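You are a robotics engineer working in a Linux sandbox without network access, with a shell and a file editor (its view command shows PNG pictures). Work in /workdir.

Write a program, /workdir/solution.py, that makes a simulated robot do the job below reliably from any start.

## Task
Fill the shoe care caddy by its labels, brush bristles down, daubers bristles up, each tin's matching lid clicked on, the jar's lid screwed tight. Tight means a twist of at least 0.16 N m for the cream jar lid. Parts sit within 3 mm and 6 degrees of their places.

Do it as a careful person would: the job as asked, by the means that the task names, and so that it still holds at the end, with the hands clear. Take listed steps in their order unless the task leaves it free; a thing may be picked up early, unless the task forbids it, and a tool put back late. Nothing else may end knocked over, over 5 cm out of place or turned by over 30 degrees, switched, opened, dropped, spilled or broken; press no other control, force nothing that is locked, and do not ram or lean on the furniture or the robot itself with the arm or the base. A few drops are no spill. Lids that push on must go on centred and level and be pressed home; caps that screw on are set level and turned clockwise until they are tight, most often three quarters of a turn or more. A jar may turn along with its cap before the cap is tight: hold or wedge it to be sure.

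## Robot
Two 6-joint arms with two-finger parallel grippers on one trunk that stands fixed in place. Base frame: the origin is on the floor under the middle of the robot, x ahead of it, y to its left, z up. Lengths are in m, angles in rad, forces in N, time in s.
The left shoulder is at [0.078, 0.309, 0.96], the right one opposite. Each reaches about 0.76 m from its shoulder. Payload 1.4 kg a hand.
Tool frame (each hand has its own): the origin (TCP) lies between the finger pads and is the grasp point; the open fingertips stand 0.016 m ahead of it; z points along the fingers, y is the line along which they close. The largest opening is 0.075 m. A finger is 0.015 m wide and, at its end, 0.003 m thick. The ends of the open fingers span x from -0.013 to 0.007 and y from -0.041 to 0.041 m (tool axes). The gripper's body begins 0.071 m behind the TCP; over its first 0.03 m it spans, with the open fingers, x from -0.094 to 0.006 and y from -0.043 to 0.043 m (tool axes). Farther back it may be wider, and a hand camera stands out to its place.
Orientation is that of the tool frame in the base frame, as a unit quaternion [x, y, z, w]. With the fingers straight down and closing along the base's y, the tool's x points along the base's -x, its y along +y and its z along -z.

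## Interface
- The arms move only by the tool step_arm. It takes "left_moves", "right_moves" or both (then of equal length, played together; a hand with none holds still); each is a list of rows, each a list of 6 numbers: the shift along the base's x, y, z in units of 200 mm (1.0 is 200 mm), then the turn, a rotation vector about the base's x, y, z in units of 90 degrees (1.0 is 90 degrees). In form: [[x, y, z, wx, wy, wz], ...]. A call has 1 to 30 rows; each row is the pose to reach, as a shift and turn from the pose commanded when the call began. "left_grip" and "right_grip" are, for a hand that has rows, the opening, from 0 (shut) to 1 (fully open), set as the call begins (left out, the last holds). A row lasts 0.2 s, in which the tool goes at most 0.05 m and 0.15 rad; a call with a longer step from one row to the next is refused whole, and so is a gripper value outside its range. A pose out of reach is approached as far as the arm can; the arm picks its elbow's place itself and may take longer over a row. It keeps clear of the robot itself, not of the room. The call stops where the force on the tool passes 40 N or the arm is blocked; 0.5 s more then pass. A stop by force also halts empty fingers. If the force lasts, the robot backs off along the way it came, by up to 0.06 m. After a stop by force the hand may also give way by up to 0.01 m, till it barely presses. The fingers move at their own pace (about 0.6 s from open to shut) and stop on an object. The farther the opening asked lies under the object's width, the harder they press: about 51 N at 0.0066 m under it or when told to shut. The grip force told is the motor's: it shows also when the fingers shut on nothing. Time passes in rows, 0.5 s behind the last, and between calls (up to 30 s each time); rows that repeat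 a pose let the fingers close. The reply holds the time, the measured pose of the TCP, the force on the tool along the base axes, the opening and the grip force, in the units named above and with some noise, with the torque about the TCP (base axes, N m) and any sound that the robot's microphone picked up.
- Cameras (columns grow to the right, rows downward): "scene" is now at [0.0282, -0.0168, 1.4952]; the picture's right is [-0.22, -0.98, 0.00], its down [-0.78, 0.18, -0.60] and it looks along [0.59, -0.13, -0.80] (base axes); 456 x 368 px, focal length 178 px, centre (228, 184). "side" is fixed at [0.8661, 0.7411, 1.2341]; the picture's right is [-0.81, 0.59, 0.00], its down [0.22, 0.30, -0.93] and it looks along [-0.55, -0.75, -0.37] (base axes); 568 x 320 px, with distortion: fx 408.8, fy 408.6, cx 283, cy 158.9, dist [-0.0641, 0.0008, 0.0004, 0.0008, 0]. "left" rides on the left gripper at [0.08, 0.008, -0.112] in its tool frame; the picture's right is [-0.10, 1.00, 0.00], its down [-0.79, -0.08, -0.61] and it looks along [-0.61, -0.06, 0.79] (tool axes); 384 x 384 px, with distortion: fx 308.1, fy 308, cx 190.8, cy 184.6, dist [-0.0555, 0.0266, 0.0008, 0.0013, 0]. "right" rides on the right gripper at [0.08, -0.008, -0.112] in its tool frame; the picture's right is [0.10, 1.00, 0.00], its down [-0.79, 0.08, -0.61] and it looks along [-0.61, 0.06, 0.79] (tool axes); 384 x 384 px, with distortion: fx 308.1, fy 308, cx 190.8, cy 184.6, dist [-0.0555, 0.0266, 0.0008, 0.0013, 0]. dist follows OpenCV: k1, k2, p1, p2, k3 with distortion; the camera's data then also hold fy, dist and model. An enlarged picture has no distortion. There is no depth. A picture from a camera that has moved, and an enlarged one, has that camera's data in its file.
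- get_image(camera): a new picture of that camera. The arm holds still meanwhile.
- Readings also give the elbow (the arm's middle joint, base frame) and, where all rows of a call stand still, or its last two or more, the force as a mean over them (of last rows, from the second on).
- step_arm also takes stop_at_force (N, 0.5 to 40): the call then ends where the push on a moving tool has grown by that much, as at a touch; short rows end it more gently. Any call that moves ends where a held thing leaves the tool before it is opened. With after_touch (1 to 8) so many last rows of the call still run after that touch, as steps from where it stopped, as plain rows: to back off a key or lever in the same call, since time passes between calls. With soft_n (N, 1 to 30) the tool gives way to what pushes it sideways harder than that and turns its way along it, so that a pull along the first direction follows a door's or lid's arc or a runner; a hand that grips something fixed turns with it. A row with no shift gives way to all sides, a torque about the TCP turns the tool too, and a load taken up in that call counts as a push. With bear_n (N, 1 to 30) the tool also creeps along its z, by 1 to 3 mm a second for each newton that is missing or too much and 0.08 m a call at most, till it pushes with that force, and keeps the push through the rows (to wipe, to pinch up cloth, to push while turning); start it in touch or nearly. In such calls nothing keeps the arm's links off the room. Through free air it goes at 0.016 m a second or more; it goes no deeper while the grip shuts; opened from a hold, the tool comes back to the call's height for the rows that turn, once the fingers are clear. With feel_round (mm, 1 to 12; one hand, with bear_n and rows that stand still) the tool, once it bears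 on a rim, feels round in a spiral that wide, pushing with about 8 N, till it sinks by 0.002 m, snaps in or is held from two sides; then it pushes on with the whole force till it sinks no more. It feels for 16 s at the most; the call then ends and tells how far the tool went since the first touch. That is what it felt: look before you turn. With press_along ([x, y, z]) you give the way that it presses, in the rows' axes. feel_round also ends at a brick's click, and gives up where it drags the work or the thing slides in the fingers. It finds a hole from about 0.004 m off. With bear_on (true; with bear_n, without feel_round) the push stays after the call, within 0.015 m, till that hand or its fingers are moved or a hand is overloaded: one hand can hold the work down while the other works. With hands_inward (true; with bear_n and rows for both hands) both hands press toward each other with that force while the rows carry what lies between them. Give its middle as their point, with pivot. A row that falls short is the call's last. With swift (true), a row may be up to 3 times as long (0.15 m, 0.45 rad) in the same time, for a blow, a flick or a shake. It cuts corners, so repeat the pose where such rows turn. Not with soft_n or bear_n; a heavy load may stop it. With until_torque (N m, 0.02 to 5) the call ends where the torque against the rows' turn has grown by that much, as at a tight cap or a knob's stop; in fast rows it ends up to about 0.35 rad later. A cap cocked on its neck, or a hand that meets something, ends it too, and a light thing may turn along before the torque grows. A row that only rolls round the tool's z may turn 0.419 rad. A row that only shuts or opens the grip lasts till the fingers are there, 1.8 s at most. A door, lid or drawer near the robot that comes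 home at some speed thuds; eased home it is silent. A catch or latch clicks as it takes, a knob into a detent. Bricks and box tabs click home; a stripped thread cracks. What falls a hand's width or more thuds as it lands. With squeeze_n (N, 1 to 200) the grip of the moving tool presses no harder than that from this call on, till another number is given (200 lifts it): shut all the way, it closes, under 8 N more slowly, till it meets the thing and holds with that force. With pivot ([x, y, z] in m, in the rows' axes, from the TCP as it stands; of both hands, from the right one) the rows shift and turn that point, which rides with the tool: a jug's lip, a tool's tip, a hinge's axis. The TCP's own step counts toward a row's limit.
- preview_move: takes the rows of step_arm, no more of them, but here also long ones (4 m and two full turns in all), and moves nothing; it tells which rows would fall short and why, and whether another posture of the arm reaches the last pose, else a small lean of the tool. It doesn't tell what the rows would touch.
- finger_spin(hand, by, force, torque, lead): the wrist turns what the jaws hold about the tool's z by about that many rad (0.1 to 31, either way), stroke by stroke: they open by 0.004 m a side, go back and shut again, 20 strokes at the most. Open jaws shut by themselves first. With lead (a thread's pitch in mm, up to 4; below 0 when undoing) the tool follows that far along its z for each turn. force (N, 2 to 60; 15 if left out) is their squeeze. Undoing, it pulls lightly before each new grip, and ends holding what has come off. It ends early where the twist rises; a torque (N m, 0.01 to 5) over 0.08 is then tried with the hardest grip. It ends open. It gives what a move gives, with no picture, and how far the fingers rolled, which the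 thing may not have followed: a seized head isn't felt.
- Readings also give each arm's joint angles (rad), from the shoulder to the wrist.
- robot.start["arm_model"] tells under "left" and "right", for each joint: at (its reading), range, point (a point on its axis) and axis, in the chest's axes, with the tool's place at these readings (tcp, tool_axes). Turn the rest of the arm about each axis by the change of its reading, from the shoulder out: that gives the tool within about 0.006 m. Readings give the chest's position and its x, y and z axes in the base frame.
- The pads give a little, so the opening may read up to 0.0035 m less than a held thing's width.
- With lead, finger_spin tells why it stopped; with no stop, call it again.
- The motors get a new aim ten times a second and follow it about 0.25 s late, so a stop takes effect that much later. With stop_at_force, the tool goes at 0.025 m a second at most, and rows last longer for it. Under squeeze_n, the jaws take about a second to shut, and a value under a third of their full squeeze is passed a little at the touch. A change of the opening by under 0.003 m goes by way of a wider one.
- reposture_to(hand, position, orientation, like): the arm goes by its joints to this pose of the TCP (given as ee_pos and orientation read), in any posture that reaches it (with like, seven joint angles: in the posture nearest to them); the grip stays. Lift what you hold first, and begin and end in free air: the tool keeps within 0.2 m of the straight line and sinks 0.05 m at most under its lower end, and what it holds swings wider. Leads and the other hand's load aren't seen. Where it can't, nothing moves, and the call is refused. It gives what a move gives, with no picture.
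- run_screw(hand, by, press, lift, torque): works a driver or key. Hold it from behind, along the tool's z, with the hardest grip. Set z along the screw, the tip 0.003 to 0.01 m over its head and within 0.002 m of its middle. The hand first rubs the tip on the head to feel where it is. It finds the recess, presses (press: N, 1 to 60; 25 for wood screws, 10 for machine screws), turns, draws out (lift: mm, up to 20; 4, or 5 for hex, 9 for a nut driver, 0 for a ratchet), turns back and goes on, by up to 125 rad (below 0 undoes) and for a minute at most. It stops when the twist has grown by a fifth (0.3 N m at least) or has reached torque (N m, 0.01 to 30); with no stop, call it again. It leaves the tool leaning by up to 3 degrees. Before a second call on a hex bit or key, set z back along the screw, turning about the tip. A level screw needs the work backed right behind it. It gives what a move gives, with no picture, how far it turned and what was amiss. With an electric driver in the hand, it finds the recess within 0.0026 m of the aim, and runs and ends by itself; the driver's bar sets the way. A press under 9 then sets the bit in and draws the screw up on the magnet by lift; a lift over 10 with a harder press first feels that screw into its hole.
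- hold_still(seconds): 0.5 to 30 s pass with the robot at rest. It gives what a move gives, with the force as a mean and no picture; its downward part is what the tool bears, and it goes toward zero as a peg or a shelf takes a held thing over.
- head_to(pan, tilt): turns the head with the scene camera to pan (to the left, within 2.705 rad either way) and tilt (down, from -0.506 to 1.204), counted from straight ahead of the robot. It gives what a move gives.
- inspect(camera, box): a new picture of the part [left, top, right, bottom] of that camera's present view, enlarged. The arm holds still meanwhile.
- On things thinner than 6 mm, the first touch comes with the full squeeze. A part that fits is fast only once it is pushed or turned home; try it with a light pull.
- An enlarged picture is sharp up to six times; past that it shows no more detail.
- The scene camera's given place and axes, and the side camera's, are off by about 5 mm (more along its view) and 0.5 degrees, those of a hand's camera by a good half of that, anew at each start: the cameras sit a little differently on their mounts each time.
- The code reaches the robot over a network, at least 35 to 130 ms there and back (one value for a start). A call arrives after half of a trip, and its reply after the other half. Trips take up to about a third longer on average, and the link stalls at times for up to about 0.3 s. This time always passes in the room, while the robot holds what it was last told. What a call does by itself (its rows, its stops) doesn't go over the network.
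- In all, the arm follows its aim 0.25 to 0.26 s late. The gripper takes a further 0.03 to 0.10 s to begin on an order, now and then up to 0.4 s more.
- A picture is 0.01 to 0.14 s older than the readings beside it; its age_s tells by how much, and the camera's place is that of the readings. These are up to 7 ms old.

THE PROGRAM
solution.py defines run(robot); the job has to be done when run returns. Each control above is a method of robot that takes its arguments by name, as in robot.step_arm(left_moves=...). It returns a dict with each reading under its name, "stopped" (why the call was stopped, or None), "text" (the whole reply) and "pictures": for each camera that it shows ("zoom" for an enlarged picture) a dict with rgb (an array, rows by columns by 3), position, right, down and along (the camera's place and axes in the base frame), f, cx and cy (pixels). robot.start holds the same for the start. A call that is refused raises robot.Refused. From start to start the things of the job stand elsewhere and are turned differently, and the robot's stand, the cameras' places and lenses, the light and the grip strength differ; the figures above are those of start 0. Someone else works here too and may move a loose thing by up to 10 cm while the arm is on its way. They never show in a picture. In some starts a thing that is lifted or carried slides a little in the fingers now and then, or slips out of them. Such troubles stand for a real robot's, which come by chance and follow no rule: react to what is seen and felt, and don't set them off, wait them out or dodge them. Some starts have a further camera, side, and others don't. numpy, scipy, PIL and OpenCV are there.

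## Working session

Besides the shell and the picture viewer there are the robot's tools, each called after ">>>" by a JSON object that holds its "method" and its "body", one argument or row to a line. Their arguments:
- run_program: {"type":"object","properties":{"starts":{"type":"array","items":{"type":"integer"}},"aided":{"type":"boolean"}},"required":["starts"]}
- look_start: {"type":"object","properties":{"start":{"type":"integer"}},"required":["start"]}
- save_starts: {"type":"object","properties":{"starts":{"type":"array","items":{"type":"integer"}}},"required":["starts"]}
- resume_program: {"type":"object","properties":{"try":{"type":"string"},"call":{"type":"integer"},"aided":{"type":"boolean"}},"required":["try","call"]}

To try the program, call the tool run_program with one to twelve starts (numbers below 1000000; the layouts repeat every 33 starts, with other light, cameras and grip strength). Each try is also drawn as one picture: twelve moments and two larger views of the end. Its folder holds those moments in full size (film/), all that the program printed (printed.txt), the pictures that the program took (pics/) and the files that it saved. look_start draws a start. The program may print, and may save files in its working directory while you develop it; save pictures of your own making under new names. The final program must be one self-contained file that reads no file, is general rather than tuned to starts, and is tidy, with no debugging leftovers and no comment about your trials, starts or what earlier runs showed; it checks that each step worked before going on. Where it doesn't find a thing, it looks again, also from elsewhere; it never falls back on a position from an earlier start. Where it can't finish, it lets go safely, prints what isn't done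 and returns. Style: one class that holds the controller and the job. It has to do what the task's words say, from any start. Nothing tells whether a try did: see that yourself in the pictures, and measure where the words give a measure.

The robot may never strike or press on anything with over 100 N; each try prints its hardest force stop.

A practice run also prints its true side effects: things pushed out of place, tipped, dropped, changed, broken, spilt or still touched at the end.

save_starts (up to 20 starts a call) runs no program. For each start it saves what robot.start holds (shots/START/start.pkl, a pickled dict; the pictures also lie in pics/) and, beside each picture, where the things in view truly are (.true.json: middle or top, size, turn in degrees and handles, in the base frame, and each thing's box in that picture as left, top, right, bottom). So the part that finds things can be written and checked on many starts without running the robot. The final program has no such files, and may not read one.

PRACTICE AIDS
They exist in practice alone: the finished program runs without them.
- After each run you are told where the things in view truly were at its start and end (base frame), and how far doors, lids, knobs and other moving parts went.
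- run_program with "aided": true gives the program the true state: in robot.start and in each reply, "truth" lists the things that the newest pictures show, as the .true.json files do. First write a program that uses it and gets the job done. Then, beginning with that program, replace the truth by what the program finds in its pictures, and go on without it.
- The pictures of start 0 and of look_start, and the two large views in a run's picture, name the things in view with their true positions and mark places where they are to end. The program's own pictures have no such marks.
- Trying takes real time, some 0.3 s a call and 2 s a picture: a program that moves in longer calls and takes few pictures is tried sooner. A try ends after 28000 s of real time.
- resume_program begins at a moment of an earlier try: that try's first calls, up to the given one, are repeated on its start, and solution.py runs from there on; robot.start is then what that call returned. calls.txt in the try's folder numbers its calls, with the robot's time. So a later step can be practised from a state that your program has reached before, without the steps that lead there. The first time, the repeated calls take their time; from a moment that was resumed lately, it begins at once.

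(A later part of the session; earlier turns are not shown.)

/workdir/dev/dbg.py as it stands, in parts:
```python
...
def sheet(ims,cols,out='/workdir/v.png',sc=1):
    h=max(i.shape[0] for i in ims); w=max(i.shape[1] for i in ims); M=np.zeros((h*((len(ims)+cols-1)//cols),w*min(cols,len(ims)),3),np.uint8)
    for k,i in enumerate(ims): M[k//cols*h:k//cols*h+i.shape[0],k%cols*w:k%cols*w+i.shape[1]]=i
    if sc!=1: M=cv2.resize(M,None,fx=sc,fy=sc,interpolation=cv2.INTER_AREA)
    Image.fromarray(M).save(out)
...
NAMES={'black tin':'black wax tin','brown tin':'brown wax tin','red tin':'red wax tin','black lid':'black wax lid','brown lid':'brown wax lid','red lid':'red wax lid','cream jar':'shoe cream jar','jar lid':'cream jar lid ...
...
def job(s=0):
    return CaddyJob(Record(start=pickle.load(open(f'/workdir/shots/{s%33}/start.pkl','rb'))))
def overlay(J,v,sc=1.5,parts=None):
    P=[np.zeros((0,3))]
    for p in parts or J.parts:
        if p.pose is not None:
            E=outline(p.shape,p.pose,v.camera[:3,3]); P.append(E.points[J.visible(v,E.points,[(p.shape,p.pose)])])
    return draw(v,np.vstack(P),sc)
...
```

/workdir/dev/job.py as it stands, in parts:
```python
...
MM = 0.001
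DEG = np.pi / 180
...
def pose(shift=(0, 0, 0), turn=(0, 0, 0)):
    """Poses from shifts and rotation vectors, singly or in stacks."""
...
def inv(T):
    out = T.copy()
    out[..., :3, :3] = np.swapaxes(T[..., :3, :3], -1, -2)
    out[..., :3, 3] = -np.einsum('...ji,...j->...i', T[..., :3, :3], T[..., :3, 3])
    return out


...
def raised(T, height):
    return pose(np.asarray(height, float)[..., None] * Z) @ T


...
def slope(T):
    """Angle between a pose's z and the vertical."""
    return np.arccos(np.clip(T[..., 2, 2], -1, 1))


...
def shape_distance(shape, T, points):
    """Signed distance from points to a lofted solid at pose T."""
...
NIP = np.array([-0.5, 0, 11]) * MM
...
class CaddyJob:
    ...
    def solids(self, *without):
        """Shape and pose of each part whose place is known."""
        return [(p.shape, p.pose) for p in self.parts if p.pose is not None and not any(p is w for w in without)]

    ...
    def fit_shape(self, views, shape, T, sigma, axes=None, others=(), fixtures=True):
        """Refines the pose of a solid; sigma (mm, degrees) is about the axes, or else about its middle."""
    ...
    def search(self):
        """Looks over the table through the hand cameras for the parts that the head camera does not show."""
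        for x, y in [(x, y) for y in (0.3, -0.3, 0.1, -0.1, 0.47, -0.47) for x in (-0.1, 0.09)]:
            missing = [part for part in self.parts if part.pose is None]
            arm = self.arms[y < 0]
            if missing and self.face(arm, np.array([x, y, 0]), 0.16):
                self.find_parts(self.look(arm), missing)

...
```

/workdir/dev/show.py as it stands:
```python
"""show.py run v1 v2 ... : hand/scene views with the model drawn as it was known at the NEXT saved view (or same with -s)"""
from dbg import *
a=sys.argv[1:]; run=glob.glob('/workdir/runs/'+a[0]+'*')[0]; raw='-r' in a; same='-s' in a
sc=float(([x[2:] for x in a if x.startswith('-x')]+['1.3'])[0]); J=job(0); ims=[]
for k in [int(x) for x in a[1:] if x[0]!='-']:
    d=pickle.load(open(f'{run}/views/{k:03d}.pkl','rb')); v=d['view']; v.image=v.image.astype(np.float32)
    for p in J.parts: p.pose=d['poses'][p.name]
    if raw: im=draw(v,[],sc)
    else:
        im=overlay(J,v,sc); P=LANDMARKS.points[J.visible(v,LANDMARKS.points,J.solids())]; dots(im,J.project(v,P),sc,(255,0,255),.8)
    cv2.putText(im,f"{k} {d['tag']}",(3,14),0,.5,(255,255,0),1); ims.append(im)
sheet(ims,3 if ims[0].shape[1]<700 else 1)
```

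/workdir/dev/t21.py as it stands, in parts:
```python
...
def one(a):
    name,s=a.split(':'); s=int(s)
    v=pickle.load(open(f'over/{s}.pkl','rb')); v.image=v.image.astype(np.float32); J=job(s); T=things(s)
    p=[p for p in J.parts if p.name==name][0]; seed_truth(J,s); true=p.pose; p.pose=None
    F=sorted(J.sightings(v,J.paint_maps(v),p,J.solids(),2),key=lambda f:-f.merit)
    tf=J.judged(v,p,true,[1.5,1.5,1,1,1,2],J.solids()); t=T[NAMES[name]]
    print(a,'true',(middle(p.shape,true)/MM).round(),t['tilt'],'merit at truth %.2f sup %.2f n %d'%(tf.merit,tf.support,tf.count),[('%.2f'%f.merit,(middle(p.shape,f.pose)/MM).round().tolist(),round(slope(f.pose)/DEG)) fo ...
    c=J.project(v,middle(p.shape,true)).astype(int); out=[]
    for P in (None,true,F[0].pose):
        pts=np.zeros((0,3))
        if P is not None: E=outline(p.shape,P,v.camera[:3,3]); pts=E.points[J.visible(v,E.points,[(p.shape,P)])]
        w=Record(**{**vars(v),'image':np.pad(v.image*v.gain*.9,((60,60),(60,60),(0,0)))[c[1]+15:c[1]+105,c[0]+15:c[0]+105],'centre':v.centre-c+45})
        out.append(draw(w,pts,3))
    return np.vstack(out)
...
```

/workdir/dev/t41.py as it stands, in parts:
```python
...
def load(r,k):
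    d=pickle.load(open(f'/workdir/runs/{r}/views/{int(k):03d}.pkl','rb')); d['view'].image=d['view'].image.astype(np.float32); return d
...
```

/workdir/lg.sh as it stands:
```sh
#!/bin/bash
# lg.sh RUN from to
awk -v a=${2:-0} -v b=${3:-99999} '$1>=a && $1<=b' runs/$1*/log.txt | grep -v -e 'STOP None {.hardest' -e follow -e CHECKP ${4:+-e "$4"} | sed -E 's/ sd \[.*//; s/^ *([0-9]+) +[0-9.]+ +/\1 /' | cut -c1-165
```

View /workdir/v.png

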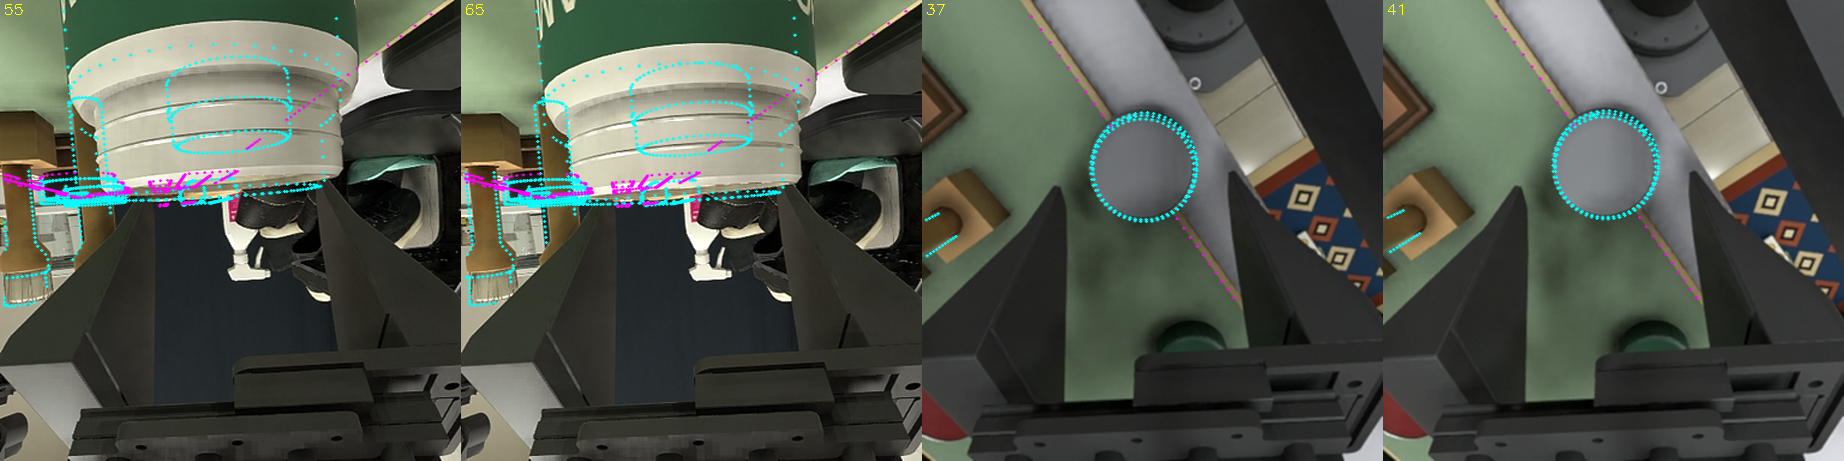

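```bash
cd /workdir && ./lg.sh 050_start34 95 186 | cut -c1-150; echo; ./lg.sh 050_start41 312 455 | cut -c1-150
```

```text
95 cal right v25 sup 0.72 n 160 jump [0.1 -0.3 0.3 | -0.0 0.1 -0.0]
95 located brush merit 1.52 sup 0.73 n 94 [0.7 -1.3 0.5 | 0.4 -0.6 -0.1] (-127.2 -181.5 -0.4 t0.6)
95 RESULT brush rr3.6@20(-127,-180,t0) moved calls 21 (-127.2 -181.5 -0.4 t0.6) true [-127. -181.   18.] t0 y90.0 est-true [-0.3 -0.6  0.1]
99 PLAN brush lH2.4@55l7 1.8s
103 cal left v27 sup 0.55 n 44 jump [-1.0 -0.7 -0.3 | -0.1 -0.0 -0.2]
103 located brush merit 1.64 sup 0.73 n 99 [0.2 1.5 0.2 | -1.0 0.2 0.3] (-127.0 -180.0 -0.2 t0.7)
107 settle 0.7 in 4 miss [-1.5 -1.4 0.3 | 0.4 0.5 -0.7]
110 settle 0.2 in 2 miss [0.2 0.2 0.3 | 0.0 0.1 -0.0]
111 grip 0.0 -> 37.2 49.7
111 pick True
116 cal left v28 sup 0.35 n 464 jump [0.0 0.0 0.0 | 0.0 0.0 0.0]
116 hold brush sup 0.59 n 47 change [0.0 0.7 0.4 | 0.1 1.5 -0.2] (62.8 85.8 32.5 t6.2) true [57. 85. 50.] t6 y90.0 est-true [ 3.9 -0.1  0.9]
126 settle 0.7 in 10 miss [-0.3 -0.1 0.0 | 0.2 0.4 -0.1]
128 cal left v29 sup 0.34 n 464 jump [0.0 0.0 0.0 | 0.0 0.0 0.0]
128 hold brush sup 0.57 n 47 change [0.4 -0.2 -0.6 | 0.1 -0.0 0.5] (65.3 82.7 31.5 t7.0) true [60. 82. 50.] t7 y90.0 est-true [ 3.   0.6 -0.1]
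128 settle 1.7 in 0 miss [-0.5 0.6 -0.0 | 0.3 -0.0 -0.4]
130 settle 0.7 in 2 miss [0.0 -0.2 1.1 | 0.1 -0.0 -0.1]
132 cal left v30 sup 0.33 n 457 jump [0.0 0.0 0.0 | 0.0 0.0 0.0]
132 hold brush sup 0.59 n 47 change [-0.2 -0.1 -0.2 | -0.0 -0.2 -0.0] (65.6 81.9 32.8 t7.0) true [61. 82. 51.] t7 y90.0 est-true [ 2.3 -0.1  0.2]
132 settle 1.2 in 0 miss [-0.1 -0.2 1.3 | -0.1 -0.0 -0.1]
136 settle 0.8 in 4 miss [0.9 -0.0 2.3 | 0.2 0.2 0.0]
138 CALL step_arm {'bear_n': 9, 'feel_round': 4, 'press_along': [0, 0, -1]} STOP None {'the left tool went since the first touch': [-0.0005, -0.0005, 
139 enter True [5.8 -5.5 -4.2 | -6.7 -6.0 -1.9] F [4.2 0.4 1.8]
140 lower stopped 20.4 above (70.6 79.8 30.7 t8.9) F [-1.8  1.2  0.9] [-0.05  0.02 -0.01]
146 cal left v31 sup 0.41 n 451 jump [-2.9 1.6 -0.6 | 0.4 0.2 0.2]
146 hold brush sup 0.56 n 48 change [2.4 -0.1 -3.4 | 0.1 7.3 -0.1] (62.1 89.4 49.9 t10.4) true [60. 85. 68.] t10 y91.0 est-true [-0.2  1.9  0.1]
149 cal left v32 sup 0.48 n 420 jump [-1.6 1.2 0.0 | 0.0 0.1 0.1]
149 hold brush sup 0.62 n 76 change [-3.3 0.4 0.4 | -0.1 -2.8 -0.3] (64.1 81.6 60.1 t5.4) true [62. 82. 76.] t5 y90.0 est-true [0.6 0.5 2.5]
151 settle 21.7 in 2 miss [-4.7 2.2 18.5 | -1.9 0.0 -0.1]
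153 cal left v33 sup 0.39 n 446 jump [0.0 0.0 0.0 | 0.0 0.0 0.0]
153 hold brush sup 0.64 n 76 change [-0.0 0.2 -0.0 | -0.2 -0.0 -0.1] (60.7 82.6 50.1 t4.4) true [58. 82. 67.] t4 y90.0 est-true [1.4 1.2 1.6]
153 settle 21.2 in 0 miss [-4.5 2.2 18.6 | -2.0 0.0 0.1]
155 settle 29.8 in 2 miss [-11.2 4.1 5.9 | -0.5 2.5 0.2]
157 cal left v34 sup 0.19 n 461 jump [0.0 0.0 0.0 | 0.0 0.0 0.0]
157 hold brush sup 0.66 n 76 change [0.2 -0.1 -0.1 | 0.1 0.1 0.1] (53.9 84.6 37.5 t1.7) true [47. 85. 55.] t3 y90.0 est-true [ 6.3 -0.2  1. ]
157 settle 30.1 in 0 miss [-11.3 4.2 6.0 | -0.5 2.4 0.1]
159 settle 17.8 in 2 miss [-3.4 2.3 16.4 | -0.4 -0.0 0.1]
161 cal left v35 sup 0.25 n 463 jump [0.0 0.0 0.0 | 0.0 0.0 0.0]
161 hold brush sup 0.64 n 46 change [-0.6 -0.2 1.5 | 0.1 -1.2 -0.1] (56.1 82.3 40.3 t3.1) true [52. 84. 58.] t4 y90.0 est-true [ 3.3 -1.2  0.8]
161 settle 25.3 in 0 miss [-9.0 2.0 8.8 | -1.3 1.2 0.0]
163 settle 24.8 in 2 miss [-12.5 3.4 -7.5 | -0.2 2.8 0.2]
165 cal left v36 sup 0.20 n 466 jump [0.0 0.0 0.0 | 0.0 0.0 0.0]
165 hold brush sup 0.64 n 46 change [0.1 -0.0 -0.1 | 0.0 -0.0 0.1] (61.1 82.2 35.9 t3.5) true [54. 84. 52.] t4 y90.0 est-true [ 6.  -1.5  2.3]
165 settle 12.3 in 0 miss [-4.1 1.8 4.4 | -0.7 0.6 0.0]
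167 settle 17.6 in 2 miss [-6.7 2.3 3.3 | -0.7 0.9 0.0]
167 enter False [-5.6 2.1 7.8 | -0.7 0.9 0.0] F [ 0.4  0.3 -1.7]
175 cal left v37 sup 0.51 n 73 jump [0.6 0.1 0.4 | -0.3 -0.0 -0.2]
175 hold brush sup 0.68 n 46 change [0.3 0.2 -0.2 | -0.1 0.1 -0.2] (-130.2 -175.6 10.3 t0.9) true [-131. -176.   27.] t4 y120.0 est-true [1.  0.3 1.8]
178 settle 0.9 in 3 miss [0.7 -1.1 2.6 | -0.4 -0.3 -0.0]
179 lower stopped 1.8 above (-124.2 -183.2 1.8 t1.3) F [ 0.6 -0.5 -1. ] [-0.04 -0.05  0.07]
183 grip 52.2 -> 52.1 0.1
185 cal left v38 sup 0.55 n 75 jump [0.4 0.8 0.7 | -0.2 -0.1 -0.1]
185 located brush merit 1.63 sup 0.75 n 87 [0.7 -2.9 -2.5 | 1.0 0.7 0.0] (-123.3 -186.2 -0.4 t0.2)
185 RESULT brush lH2.4@55l7 FAILED calls 86 (-123.3 -186.2 -0.4 t0.2) true [-124. -184.   18.] t0 y120.0 est-true [ 0.7 -2.1  0.1]

314 PLAN cream jar lH0.7@45 0.8s
317 cal left v56 sup 0.77 n 24 jump [0.5 -0.9 -0.6 | -0.1 -0.0 -0.0]
317 located cream jar merit 1.27 sup 0.63 n 209 [-1.8 -1.3 1.6 | -3.5 0.8 -0.3] (56.7 426.3 -5.6 t19.3)
319 settle 0.3 in 2 miss [0.5 -0.9 -0.6 | 0.1 0.2 0.1]
322 settle 0.5 in 2 miss [-0.4 0.4 -0.1 | 0.1 0.1 0.0]
323 grip 0.0 -> 43.7 51.3
323 pick True
329 cal left v57 sup 0.59 n 171 jump [1.2 0.4 -0.9 | -0.0 -0.0 -0.0]
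329 hold cream jar sup 0.48 n 178 change [0.3 -0.2 -1.0 | 0.0 0.0 -0.0] (-35.6 -103.3 26.4 t1.7) true [ -35. -103.   53.] t1 y-30.0 est-true [-0.4 -1.
337 settle 0.8 in 8 miss [0.0 0.3 0.0 | -0.5 0.2 -0.6]
339 cal left v58 sup 0.60 n 164 jump [-1.0 -0.7 0.6 | -0.0 0.0 -0.1]
339 hold cream jar sup 0.51 n 185 change [0.1 0.0 -0.1 | -0.0 0.1 0.0] (-36.9 -112.2 26.3 t0.5) true [ -37. -112.   53.] t3 y-31.0 est-true [ 0.3 -0. 
339 settle 2.5 in 0 miss [-1.0 -0.2 0.7 | -0.5 0.2 -0.6]
344 settle 0.6 in 5 miss [0.2 -0.1 -0.2 | -0.4 -0.2 -0.3]
346 cal left v59 sup 0.63 n 161 jump [-0.4 -0.2 -0.0 | 0.0 -0.0 -0.0]
346 hold cream jar sup 0.48 n 185 change [-0.1 0.0 0.1 | 0.0 -0.0 -0.0] (-35.8 -112.2 25.0 t0.5) true [ -36. -112.   52.] t3 y-31.0 est-true [ 0.1 -0.
346 settle 0.8 in 0 miss [0.0 -0.2 -0.5 | -0.5 -0.2 -0.3]
347 enter True [-0.6 0.6 -2.4 | 0.1 0.2 -0.8] F [-3.8  3.6 -1. ]
348 lower stopped 6.5 above (-36.6 -112.5 16.8 t0.4) F [-3.9  6.   3.6] [ 0.01 -0.08  0.02]
354 cal left v60 sup 0.60 n 181 jump [0.7 0.7 -0.4 | 0.1 -0.0 0.1]
354 hold cream jar sup 0.52 n 185 change [0.1 -0.0 -0.1 | -0.0 0.0 0.0] (-35.9 -108.5 35.2 t0.5) true [ -35. -108.   62.] t2 y-30.0 est-true [-0.9 -0.
361 settle 4.7 in 7 miss [0.5 2.5 -3.0 | 0.3 0.6 0.0]
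363 cal left v61 sup 0.55 n 158 jump [-0.2 -0.1 -0.1 | -0.0 0.1 -0.0]
363 hold cream jar sup 0.46 n 170 change [-0.2 0.0 0.2 | -0.0 -0.1 0.0] (-36.7 -110.3 20.4 t0.9) true [ -36. -110.   47.] t2 y-30.0 est-true [-0.3 -0.
363 settle 5.3 in 0 miss [-0.8 3.4 -5.1 | 0.4 0.8 0.0]
369 settle 1.0 in 6 miss [-0.2 -0.4 0.7 | -0.7 -0.2 -1.7]
371 cal left v62 sup 0.57 n 164 jump [0.5 -0.1 0.3 | -0.1 -0.0 -0.0]
371 hold cream jar sup 0.53 n 184 change [0.3 0.0 -0.3 | -0.0 0.1 0.0] (-35.5 -114.0 26.6 t0.6) true [ -35. -113.   53.] t3 y-32.0 est-true [-0.6 -0.7
371 settle 0.4 in 0 miss [0.2 -0.2 1.1 | -0.6 -0.3 -1.8]
372 enter True [0.3 1.0 -3.1 | 0.0 0.2 -1.4] F [-1.7  2.6 -0.4]
373 lower stopped 6.6 above (-37.5 -113.2 16.9 t0.9) F [1.2 0.8 4.2] [-0.02 -0.06 -0.03]
379 cal left v63 sup 0.61 n 193 jump [0.5 0.4 0.2 | 0.0 0.0 0.1]
379 hold cream jar sup 0.50 n 186 change [-0.3 0.0 0.3 | -0.0 -0.1 0.0] (-33.9 -110.6 40.6 t0.6) true [ -34. -109.   67.] t3 y-30.0 est-true [-0.1 -1.
384 settle 0.5 in 5 miss [0.3 -0.3 0.8 | -0.4 -0.1 -0.2]
386 cal left v64 sup 0.62 n 167 jump [0.3 0.2 -0.4 | 0.0 -0.0 0.0]
386 hold cream jar sup 0.49 n 178 change [0.1 0.0 -0.2 | 0.0 0.1 -0.0] (-35.4 -109.6 25.5 t0.3) true [ -35. -109.   52.] t3 y-30.0 est-true [-0.4 -0.5
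386 settle 1.3 in 0 miss [0.3 0.5 0.1 | -0.3 -0.0 -0.2]
389 settle 0.4 in 3 miss [0.1 -0.1 0.6 | -0.7 0.3 -0.2]
391 CALL step_arm {'bear_n': 9, 'feel_round': 4, 'press_along': [0, 0, -1]} STOP None {'the left tool went since the first touch': [-0.0003, -0.0001, 
392 enter True [-1.4 -5.2 -3.6 | -2.8 2.5 0.3] F [-0.6  1.6  2.7]
393 lower stopped 7.3 above (-36.7 -113.8 17.6 t1.2) F [-0.1  2.2  2. ] [-0.04  0.11 -0.05]
399 cal left v65 sup 0.61 n 179 jump [-0.3 0.4 -0.1 | 0.0 -0.0 -0.0]
399 hold cream jar sup 0.53 n 184 change [0.2 0.0 -0.2 | -0.0 0.2 0.0] (-36.9 -108.5 34.4 t0.7) true [ -36. -109.   61.] t2 y-30.0 est-true [-0.9  0.2
402 settle 0.7 in 3 miss [-0.4 0.1 -0.4 | -0.0 0.3 -0.5]
404 cal left v66 sup 0.62 n 164 jump [-0.6 -0.2 -0.1 | -0.1 0.0 -0.1]
404 hold cream jar sup 0.49 n 184 change [-0.0 0.0 0.0 | -0.0 -0.0 0.0] (-36.9 -112.2 24.9 t0.3) true [ -36. -112.   51.] t3 y-31.0 est-true [-0.8 -0.
404 settle 2.2 in 0 miss [-1.0 -0.2 -0.6 | -0.1 0.3 -0.6]
405 settle 0.6 in 1 miss [0.1 0.3 -0.9 | 0.0 -0.2 -0.1]
407 cal left v67 sup 0.62 n 162 jump [-0.1 -0.1 0.1 | -0.0 -0.0 0.0]
407 hold cream jar sup 0.49 n 184 change [-0.0 0.0 0.0 | -0.0 -0.0 0.0] (-35.8 -111.9 24.8 t0.2) true [ -35. -112.   51.] t2 y-31.0 est-true [-0.8  0.
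407 settle 0.5 in 0 miss [0.0 0.0 -0.8 | -0.0 -0.2 -0.1]
408 enter True [0.0 0.6 -2.4 | 0.4 0.2 -0.7] F [-0.1  0.7 -0.4]
409 lower stopped 6.9 above (-37.6 -114.0 17.2 t1.4) F [-0.6  2.   3.5] [ 0.   -0.08  0.06]
415 cal left v68 sup 0.60 n 179 jump [0.3 0.4 -0.0 | 0.0 -0.0 0.0]
415 hold cream jar sup 0.52 n 185 change [0.0 0.0 -0.0 | -0.0 0.0 0.0] (-38.9 -108.7 35.8 t0.4) true [ -38. -109.   62.] t2 y-31.0 est-true [-0.8  0.2
418 settle 0.2 in 3 miss [-0.1 -0.1 -0.0 | -0.2 0.3 0.4]
420 cal left v69 sup 0.62 n 164 jump [-0.2 -0.1 0.1 | 0.0 0.0 -0.0]
420 hold cream jar sup 0.51 n 184 change [0.1 0.0 -0.1 | 0.0 0.0 -0.0] (-36.3 -115.3 25.7 t0.4) true [ -36. -115.   52.] t3 y-30.0 est-true [-0.1 -0.2
420 settle 0.7 in 0 miss [-0.3 0.0 0.2 | -0.1 0.3 0.4]
422 CALL step_arm {'bear_n': 9, 'feel_round': 4, 'press_along': [0, 0, -1]} STOP None {'the left tool went since the first touch': [-0.0002, 0.0015, -
423 enter False [6.8 -10.5 -0.8 | -10.5 -5.2 -2.5] F [1.  0.6 2.8]
428 cal left v70 sup 0.63 n 192 jump [0.2 0.2 0.1 | 0.0 -0.0 0.0]
428 hold cream jar sup 0.50 n 185 change [-0.3 -0.0 0.4 | -0.0 -0.1 0.0] (-35.3 -111.0 41.7 t0.4) true [ -35. -110.   68.] t3 y-30.0 est-true [-0.4 -0
429 settle 0.4 in 1 miss [0.1 0.1 0.1 | -0.0 -0.0 -0.2]
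431 cal left v71 sup 0.62 n 169 jump [-0.1 -0.1 -0.0 | -0.1 -0.0 -0.1]
431 hold cream jar sup 0.49 n 184 change [0.3 0.0 -0.3 | 0.0 0.1 -0.0] (-35.2 -108.5 26.7 t0.0) true [ -35. -108.   53.] t2 y-30.0 est-true [-0.2 -0.4
431 settle 0.9 in 0 miss [0.5 0.0 1.2 | -0.0 -0.0 -0.2]
433 CALL step_arm {'bear_n': 9, 'feel_round': 4, 'press_along': [0, 0, -1]} STOP None {'the left tool went since the first touch': [-0.0005, 0.0, -0.0
434 enter True [-1.4 -6.8 -3.3 | -2.6 2.0 -0.8] F [-1.3  1.9  2.3]
435 lower stopped 6.9 above (-36.4 -113.3 17.2 t1.4) F [0.7 0.7 2.9] [-0.03  0.    0.01]
444 cal left v72 sup 0.66 n 33 jump [1.2 -0.1 1.1 | -0.1 -0.4 0.1]
444 hold cream jar sup 0.59 n 185 change [-0.2 0.2 0.2 | -0.1 -0.0 0.1] (20.6 290.4 18.1 t0.4) true [ 18. 290.  45.] t3 y45.0 est-true [ 2.4  0.4 -0.9
446 settle 0.5 in 2 miss [0.0 -0.2 1.4 | -0.2 -0.7 -0.3]
447 lower stopped 0.1 above (25.7 287.9 0.1 t1.3) F [ 0.6 -0.1 -1.2] [0.01 0.05 0.01]
451 grip 58.8 -> 58.4 0.0
453 cal left v73 sup 0.65 n 40 jump [-0.1 0.1 -0.0 | -0.0 -0.1 0.0]
453 located cream jar merit 1.28 sup 0.55 n 201 [-1.9 0.5 0.1 | 0.5 1.0 0.0] (23.9 288.0 0.6 t0.3)
453 RESULT cream jar lH0.7@45 FAILED calls 139 (23.9 288.0 0.6 t0.3) true [ 24. 287.  26.] t0 y44.0 est-true [-0.3  0.9  0.6]
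```

```bash
cd /workdir && cat > dev/t43.py <<'E'
# compares the tilt of held parts, estimated and true, over aided runs
import re,glob,sys,numpy as np,collections
D=collections.defaultdict(list); L=[]
for f in sorted(sum([glob.glob(f'/workdir/runs/{r}*/log.txt') for r in sys.argv[1:]],[])):
    part=None; ent=None
    for l in open(f):
        m=re.search(r' hold (.+?) sup .* t([\d.]+)\) true .* t(\d+) y',l)
        if m: part=m[1]; D[part.split()[-1] if part!='jar lid' else 'cap'].append(int(m[3])-float(m[2])); last=(m[2],m[3])
        if ' enter ' in l: ent='True' in l
        m=re.search(r'lower stopped ([-\d.]+)',l)
        if m and ent:
            if float(m[1])>4.3 and 'dauber' not in part: L.append((f.split('/')[-2],l[:4],part,m[1],last))
            ent=None
for k,v in D.items(): print(k,len(v),'true-est tilt: mean %.1f sd %.1f'%(np.mean(v),np.std(v)),'>2:',np.sum(np.array(v)>2))
for x in L: print(*x)
E
python dev/t43.py 045 047 049 050
```

```text
block 183 true-est tilt: mean 1.5 sd 17.5 >2: 13
brush 157 true-est tilt: mean 0.3 sd 0.9 >2: 7
tin 387 true-est tilt: mean 0.3 sd 0.9 >2: 3
lid 596 true-est tilt: mean 66.8 sd 84.0 >2: 255
jar 150 true-est tilt: mean 0.6 sd 1.3 >2: 22
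cap 138 true-est tilt: mean 0.4 sd 1.3 >2: 9
dauber 240 true-est tilt: mean 0.4 sd 0.8 >2: 5
045_start80   77 suede block 15.6 ('1.5', '3')
045_start85  369 cream jar 6.1 ('0.5', '3')
045_start85  384 cream jar 6.3 ('0.5', '3')
047_start17  323 cream jar 8.1 ('0.4', '3')
047_start6  182 black lid 7.1 ('0.1', '1')
047_start6  374 cream jar 6.7 ('0.2', '2')
047_start6  394 cream jar 6.9 ('0.1', '2')
049_start12  767 black lid 4.5 ('0.4', '27')
049_start28  260 red lid 8.9 ('0.0', '178')
049_start28  692 red lid 9.2 ('1.3', '177')
049_start28  870 red lid 8.2 ('0.2', '174')
049_start28  882 red lid 8.4 ('0.1', '174')
049_start28  896 red lid 7.6 ('0.6', '175')
049_start28  910 red lid 8.1 ('0.7', '175')
049_start28 1305 red lid 5.1 ('0.1', '179')
049_start28 1316 red lid 4.7 ('0.9', '179')
049_start28 1330 red lid 4.9 ('0.3', '179')
049_start28 1343 red lid 4.7 ('0.4', '179')
049_start28 1356 red lid 5.2 ('0.1', '179')
049_start28 1460 red lid 10.4 ('0.2', '169')
049_start28 1480 red lid 9.6 ('0.3', '171')
049_start3  225 black lid 9.1 ('0.2', '170')
049_start3  242 black lid 9.7 ('0.1', '170')
049_start3  260 black lid 9.6 ('0.1', '170')
049_start3  797 black lid 10.9 ('0.8', '179')
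049_start3  814 black lid 10.4 ('0.1', '179')
049_start3  862 black lid 10.9 ('0.1', '180')
049_start3 1117 black lid 5.2 ('0.4', '172')
049_start3 1314 black lid 7.9 ('0.3', '176')
049_start3 1328 black lid 6.9 ('0.2', '176')
049_start3 1363 black lid 10.2 ('0.3', '169')
050_start34  140 brush 20.4 ('7.0', '7')
050_start41  348 cream jar 6.5 ('0.5', '3')
050_start41  373 cream jar 6.6 ('0.6', '3')
050_start41  393 cream jar 7.3 ('0.3', '3')
050_start41  409 cream jar 6.9 ('0.2', '2')
050_start41  435 cream jar 6.9 ('0.0', '2')
```

```bash
cd /workdir/dev && cat > t44.py <<'E'
# t44.py run part views: refit the held part with wide priors
from dbg import *
run=glob.glob('/workdir/runs/'+sys.argv[1]+'*')[0]; J=job(0); p=[p for p in J.parts if p.name==sys.argv[2]][0]; ims=[]
for k in sys.argv[3:]:
    d=pickle.load(open(f'{run}/views/{int(k):03d}.pkl','rb')); v=d['view']; v.image=v.image.astype(np.float32)
    for q in J.parts: q.pose=d['poses'][q.name]
    tool=v.hand.tool; T=p.pose; t=d['truth'][NAMES[p.name]] if d['truth'] else {}
    print(k,'true tilt',t.get('tilt'),'axis in tool',(inv(tool)@T)[:3,2].round(3))
    for sig in ((1.5,1,1.5,.4,1.2,1),(2,1,2,.4,3,1),(6,1,6,.6,7,1.5),(3,2,3,3,3,3)):
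        f=J.fit_shape([v],p.shape,T,sig,tool@pose(NIP),J.solids(p))
        print('   ',sig,'sup %.2f'%f.support,(f.step/np.repeat([MM,DEG],3)).round(1),'sd',(np.sqrt(np.diag(f.covariance))/np.repeat([MM,DEG],3)).round(1),'tilt %.1f'%(slope(f.pose)/DEG))
    p.pose=f.pose; ims.append(overlay(J,v,1.6,[p]))
sheet(ims,3)
E
python t44.py 050_start41 'cream jar' 58 59 64
```

```text
58 true tilt 3 axis in tool [-0.71  0.   -0.7 ]
    (1.5, 1, 1.5, 0.4, 1.2, 1) sup 0.51 [-1.  -1.1 -0.   0.   0.  -0. ] sd [0.1 0.1 0.2 0.1 0.2 0.1] tilt 0.5
    (2, 1, 2, 0.4, 3, 1) sup 0.51 [-1.  -1.1 -0.   0.   0.  -0. ] sd [0.1 0.1 0.2 0.1 0.2 0.1] tilt 0.5
    (6, 1, 6, 0.6, 7, 1.5) sup 0.51 [-1.  -1.1 -0.  -0.   0.   0. ] sd [0.1 0.1 0.2 0.1 0.2 0.1] tilt 0.5
    (3, 2, 3, 3, 3, 3) sup 0.51 [-1.  -1.1 -0.  -0.   0.   0. ] sd [0.1 0.1 0.2 0.1 0.2 0.1] tilt 0.5
59 true tilt 3 axis in tool [-0.71  0.   -0.7 ]
    (1.5, 1, 1.5, 0.4, 1.2, 1) sup 0.48 [-0.2 -0.5  0.2 -0.  -0.   0. ] sd [0.1 0.1 0.2 0.1 0.2 0.1] tilt 0.5
    (2, 1, 2, 0.4, 3, 1) sup 0.48 [-0.2 -0.5  0.2  0.  -0.  -0. ] sd [0.1 0.1 0.2 0.1 0.2 0.1] tilt 0.5
    (6, 1, 6, 0.6, 7, 1.5) sup 0.48 [-0.2 -0.5  0.2  0.  -0.  -0. ] sd [0.1 0.1 0.2 0.1 0.2 0.1] tilt 0.5
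    (3, 2, 3, 3, 3, 3) sup 0.48 [-0.2 -0.5  0.2 -0.  -0.   0. ] sd [0.1 0.1 0.2 0.1 0.2 0.1] tilt 0.5
64 true tilt 3 axis in tool [-0.71 -0.   -0.71]
    (1.5, 1, 1.5, 0.4, 1.2, 1) sup 0.50 [ 0.7  0.3 -0.  -0.   0.1  0. ] sd [0.1 0.1 0.2 0.1 0.2 0.1] tilt 0.3
    (2, 1, 2, 0.4, 3, 1) sup 0.50 [ 0.7  0.3 -0.  -0.   0.1  0. ] sd [0.1 0.1 0.2 0.1 0.2 0.1] tilt 0.3
    (6, 1, 6, 0.6, 7, 1.5) sup 0.50 [ 0.7  0.3 -0.  -0.   0.1  0. ] sd [0.1 0.1 0.2 0.1 0.2 0.1] tilt 0.3
    (3, 2, 3, 3, 3, 3) sup 0.50 [ 0.7  0.3 -0.  -0.   0.1  0. ] sd [0.1 0.1 0.2 0.1 0.2 0.1] tilt 0.3
```

View /workdir/v.png

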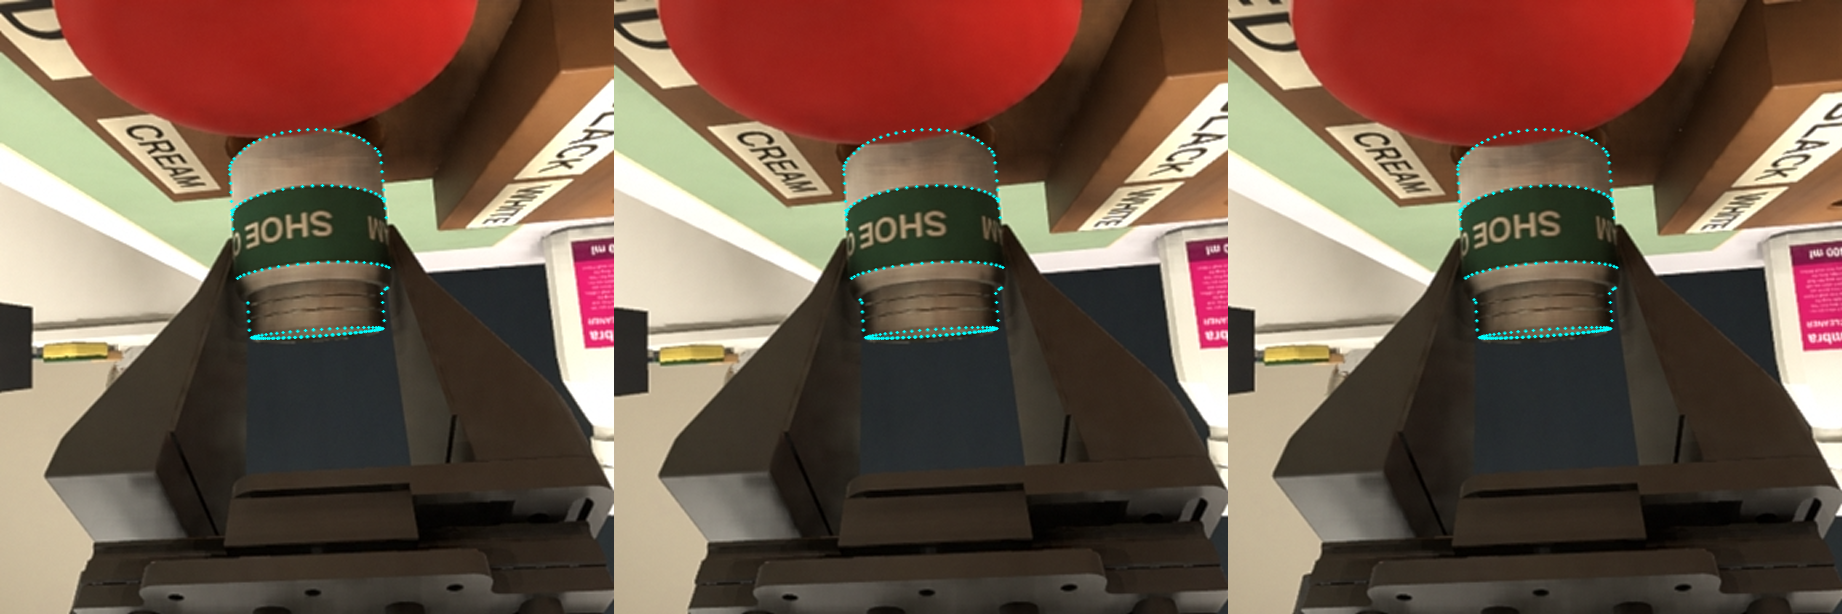

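```bash
cd /workdir/dev && cat > t45.py <<'E'
from dbg import *
J=job(0)
for r,name,ks in (('050_start41','cream jar',(59,62,67)),('045_start85','cream jar',None),('047_start17','cream jar',None),('047_start6','cream jar',None)):
    run=glob.glob('/workdir/runs/'+r)[0]; L=open(run+'/log.txt').read().split('\n'); last=None; held=None
    for i,l in enumerate(L):
        if ' cal ' in l: last=int(l.split(' v')[1].split()[0])
        if ' hold ' in l: held=l
        if 'lower stopped' in l and held and name in held and 'enter' in L[i-1]:
            d=pickle.load(open(f'{run}/views/{last:03d}.pkl','rb')); v=d['view']; P=d['poses'][name]
            import re; z=float(re.search(r'above \(\S+ \S+ (\S+)',l)[1])*MM
            cam=v.camera[:3,3]+(z-P[2,3])*Z; tool=raised(v.hand.tool,z-P[2,3])
            lid=d['poses']['red lid']; sh=[p for p in J.parts if p.name=='red lid'][0].shape
            print(r,l[:4],l[12:45],'cam',(cam/MM).round(),'dist to red lid %.1f'%(shape_distance(sh,lid,cam[None])[0]/MM),'tool x,z',tool[:3,0].round(2),tool[:3,2].round(2))
E
python t45.py; grep -h "PLAN cream jar" ../runs/045_start85/log.txt ../runs/047_start17/log.txt ../runs/047_start6/log.txt; grep -h "RESULT cream jar" ../runs/04[57]*/log.txt ../runs/050*/log.txt | awk '{print $6,$7,$9}' | sort | tr '\n' ';'
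```

```text
050_start41  348  lower stopped 6.5 above (-36.6 - cam [-28.  27.  75.] dist to red lid 50.3 tool x,z [ 0.01  0.7  -0.71] [-0.01 -0.71 -0.7 ]
050_start41  373  lower stopped 6.6 above (-37.5 - cam [-26.  25.  75.] dist to red lid 49.3 tool x,z [ 0.02  0.7  -0.72] [-0.02 -0.72 -0.7 ]
050_start41  393  lower stopped 7.3 above (-36.7 - cam [-29.  29.  75.] dist to red lid 52.5 tool x,z [-0.    0.7  -0.71] [ 0.   -0.71 -0.7 ]
050_start41  409  lower stopped 6.9 above (-37.6 - cam [-28.  26.  76.] dist to red lid 51.1 tool x,z [ 0.01  0.7  -0.71] [-0.01 -0.71 -0.7 ]
050_start41  435  lower stopped 6.9 above (-36.4 - cam [-29.  30.  75.] dist to red lid 53.3 tool x,z [-0.    0.7  -0.71] [-0.   -0.71 -0.7 ]
050_start41  487  lower stopped -1.2 above (-35.5  cam [-170. -160.   76.] dist to red lid 157.9 tool x,z [-0.72 -0.2  -0.66] [ 0.63  0.19 -0.75]
045_start85  369  lower stopped 6.1 above (-36.7 - cam [ 9. 27. 86.] dist to red lid 68.2 tool x,z [ 0.2   0.7  -0.68] [-0.18 -0.66 -0.73]
045_start85  384  lower stopped 6.3 above (-38.2 - cam [ 7. 26. 86.] dist to red lid 67.5 tool x,z [ 0.18  0.71 -0.68] [-0.18 -0.66 -0.73]
045_start85  400  lower stopped -0.7 above (-37.7  cam [ 8. 30. 79.] dist to red lid 65.4 tool x,z [ 0.19  0.71 -0.68] [-0.18 -0.65 -0.73]
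047_start17  323  lower stopped 8.1 above (-36.6 - cam [-63.  31.  77.] dist to red lid 58.2 tool x,z [-0.18  0.67 -0.72] [ 0.18 -0.69 -0.7 ]
047_start17  339  lower stopped -0.1 above (-36.0  cam [-64.  28.  70.] dist to red lid 52.2 tool x,z [-0.18  0.68 -0.71] [ 0.19 -0.68 -0.7 ]
047_start6  374  lower stopped 6.7 above (-34.9 - cam [-100.   15.   73.] dist to red lid 63.9 tool x,z [-0.34  0.6  -0.72] [ 0.36 -0.62 -0.69]
047_start6  394  lower stopped 6.9 above (-35.7 - cam [-101.   12.   73.] dist to red lid 62.6 tool x,z [-0.35  0.6  -0.72] [ 0.36 -0.62 -0.69]
047_start6  414  lower stopped -0.9 above (-35.2  cam [-103.   15.   67.] dist to red lid 62.7 tool x,z [-0.36  0.61 -0.71] [ 0.36 -0.61 -0.7 ]
 330  595.3 PLAN cream jar lH0.6@40 0.5s
 291  525.1 PLAN cream jar lH0.7@45 0.5s
 345  606.2 PLAN cream jar lH0.6@45 0.5s
lH0.3@25 DONE 24;lH0.3@25 DONE 27;lH0.3@30 DONE 31;lH0.3@30 DONE 32;lH0.4@30 DONE 39;lH0.4@30 DONE 44;lH0.4@35 DONE 31;lH0.4@35 DONE 34;lH0.5@35 DONE 32;lH0.5@45 DONE 44;lH0.6@-15 DONE 44;lH0.6@40 DONE 76;lH0.6@45 DONE 31;lH0.6@45 DONE 34;lH0.6@45 DONE 60;lH0.6@45 DONE 75;lH0.7@45 DONE 29;lH0.7@45 DONE 31;lH0.7@45 DONE 54;lH0.7@45 FAILED 139;lH0.7@60 DONE 42;lH0.8@45 DONE 29;lH0.8@45 DONE 30;lH0.8@45 DONE 41;lH0.8@45 FAILED 11;lH1.2@45 FAILED 12;lH1.2@55 DONE 38;lH1.4@45 DONE 35;lH1.7@55 DONE 40;lH1.8@60 DONE 29;lH1.9@55 DONE 38;lH2.0@55 DONE 37;lr3.1@-105(-100,294,t90) moved 19;lr3.5@90(-127,-120,t12) lost 25;lr3.5@90(-127,-120,t12) moved 26;rH0.2@0 DONE 22;rH0.2@10 DONE 27;rH0.2@5 DONE 44;rH0.6@40 DONE 36;rH0.7@55 DONE 37;rH0.9@45 DONE 38;
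```

```bash
cd /workdir/dev && python show.py 050_start34 29 32 35 -x1.6; grep -h ' cal ' ../runs/050*/log.txt | awk '{s=$7; n=$9; if (s<0.45) print s,n}' | sort -n | tr '\n' ';'; grep -h ' cal ' ../runs/050*/log.txt | wc -l
```

```text
0.04 137;0.11 141;0.15 381;0.15 389;0.15 393;0.15 393;0.15 399;0.17 390;0.19 461;0.20 466;0.25 463;0.26 13;0.33 457;0.34 464;0.35 30;0.35 464;0.38 401;0.38 411;0.39 158;0.39 435;0.39 446;0.40 38;0.41 451;931
```

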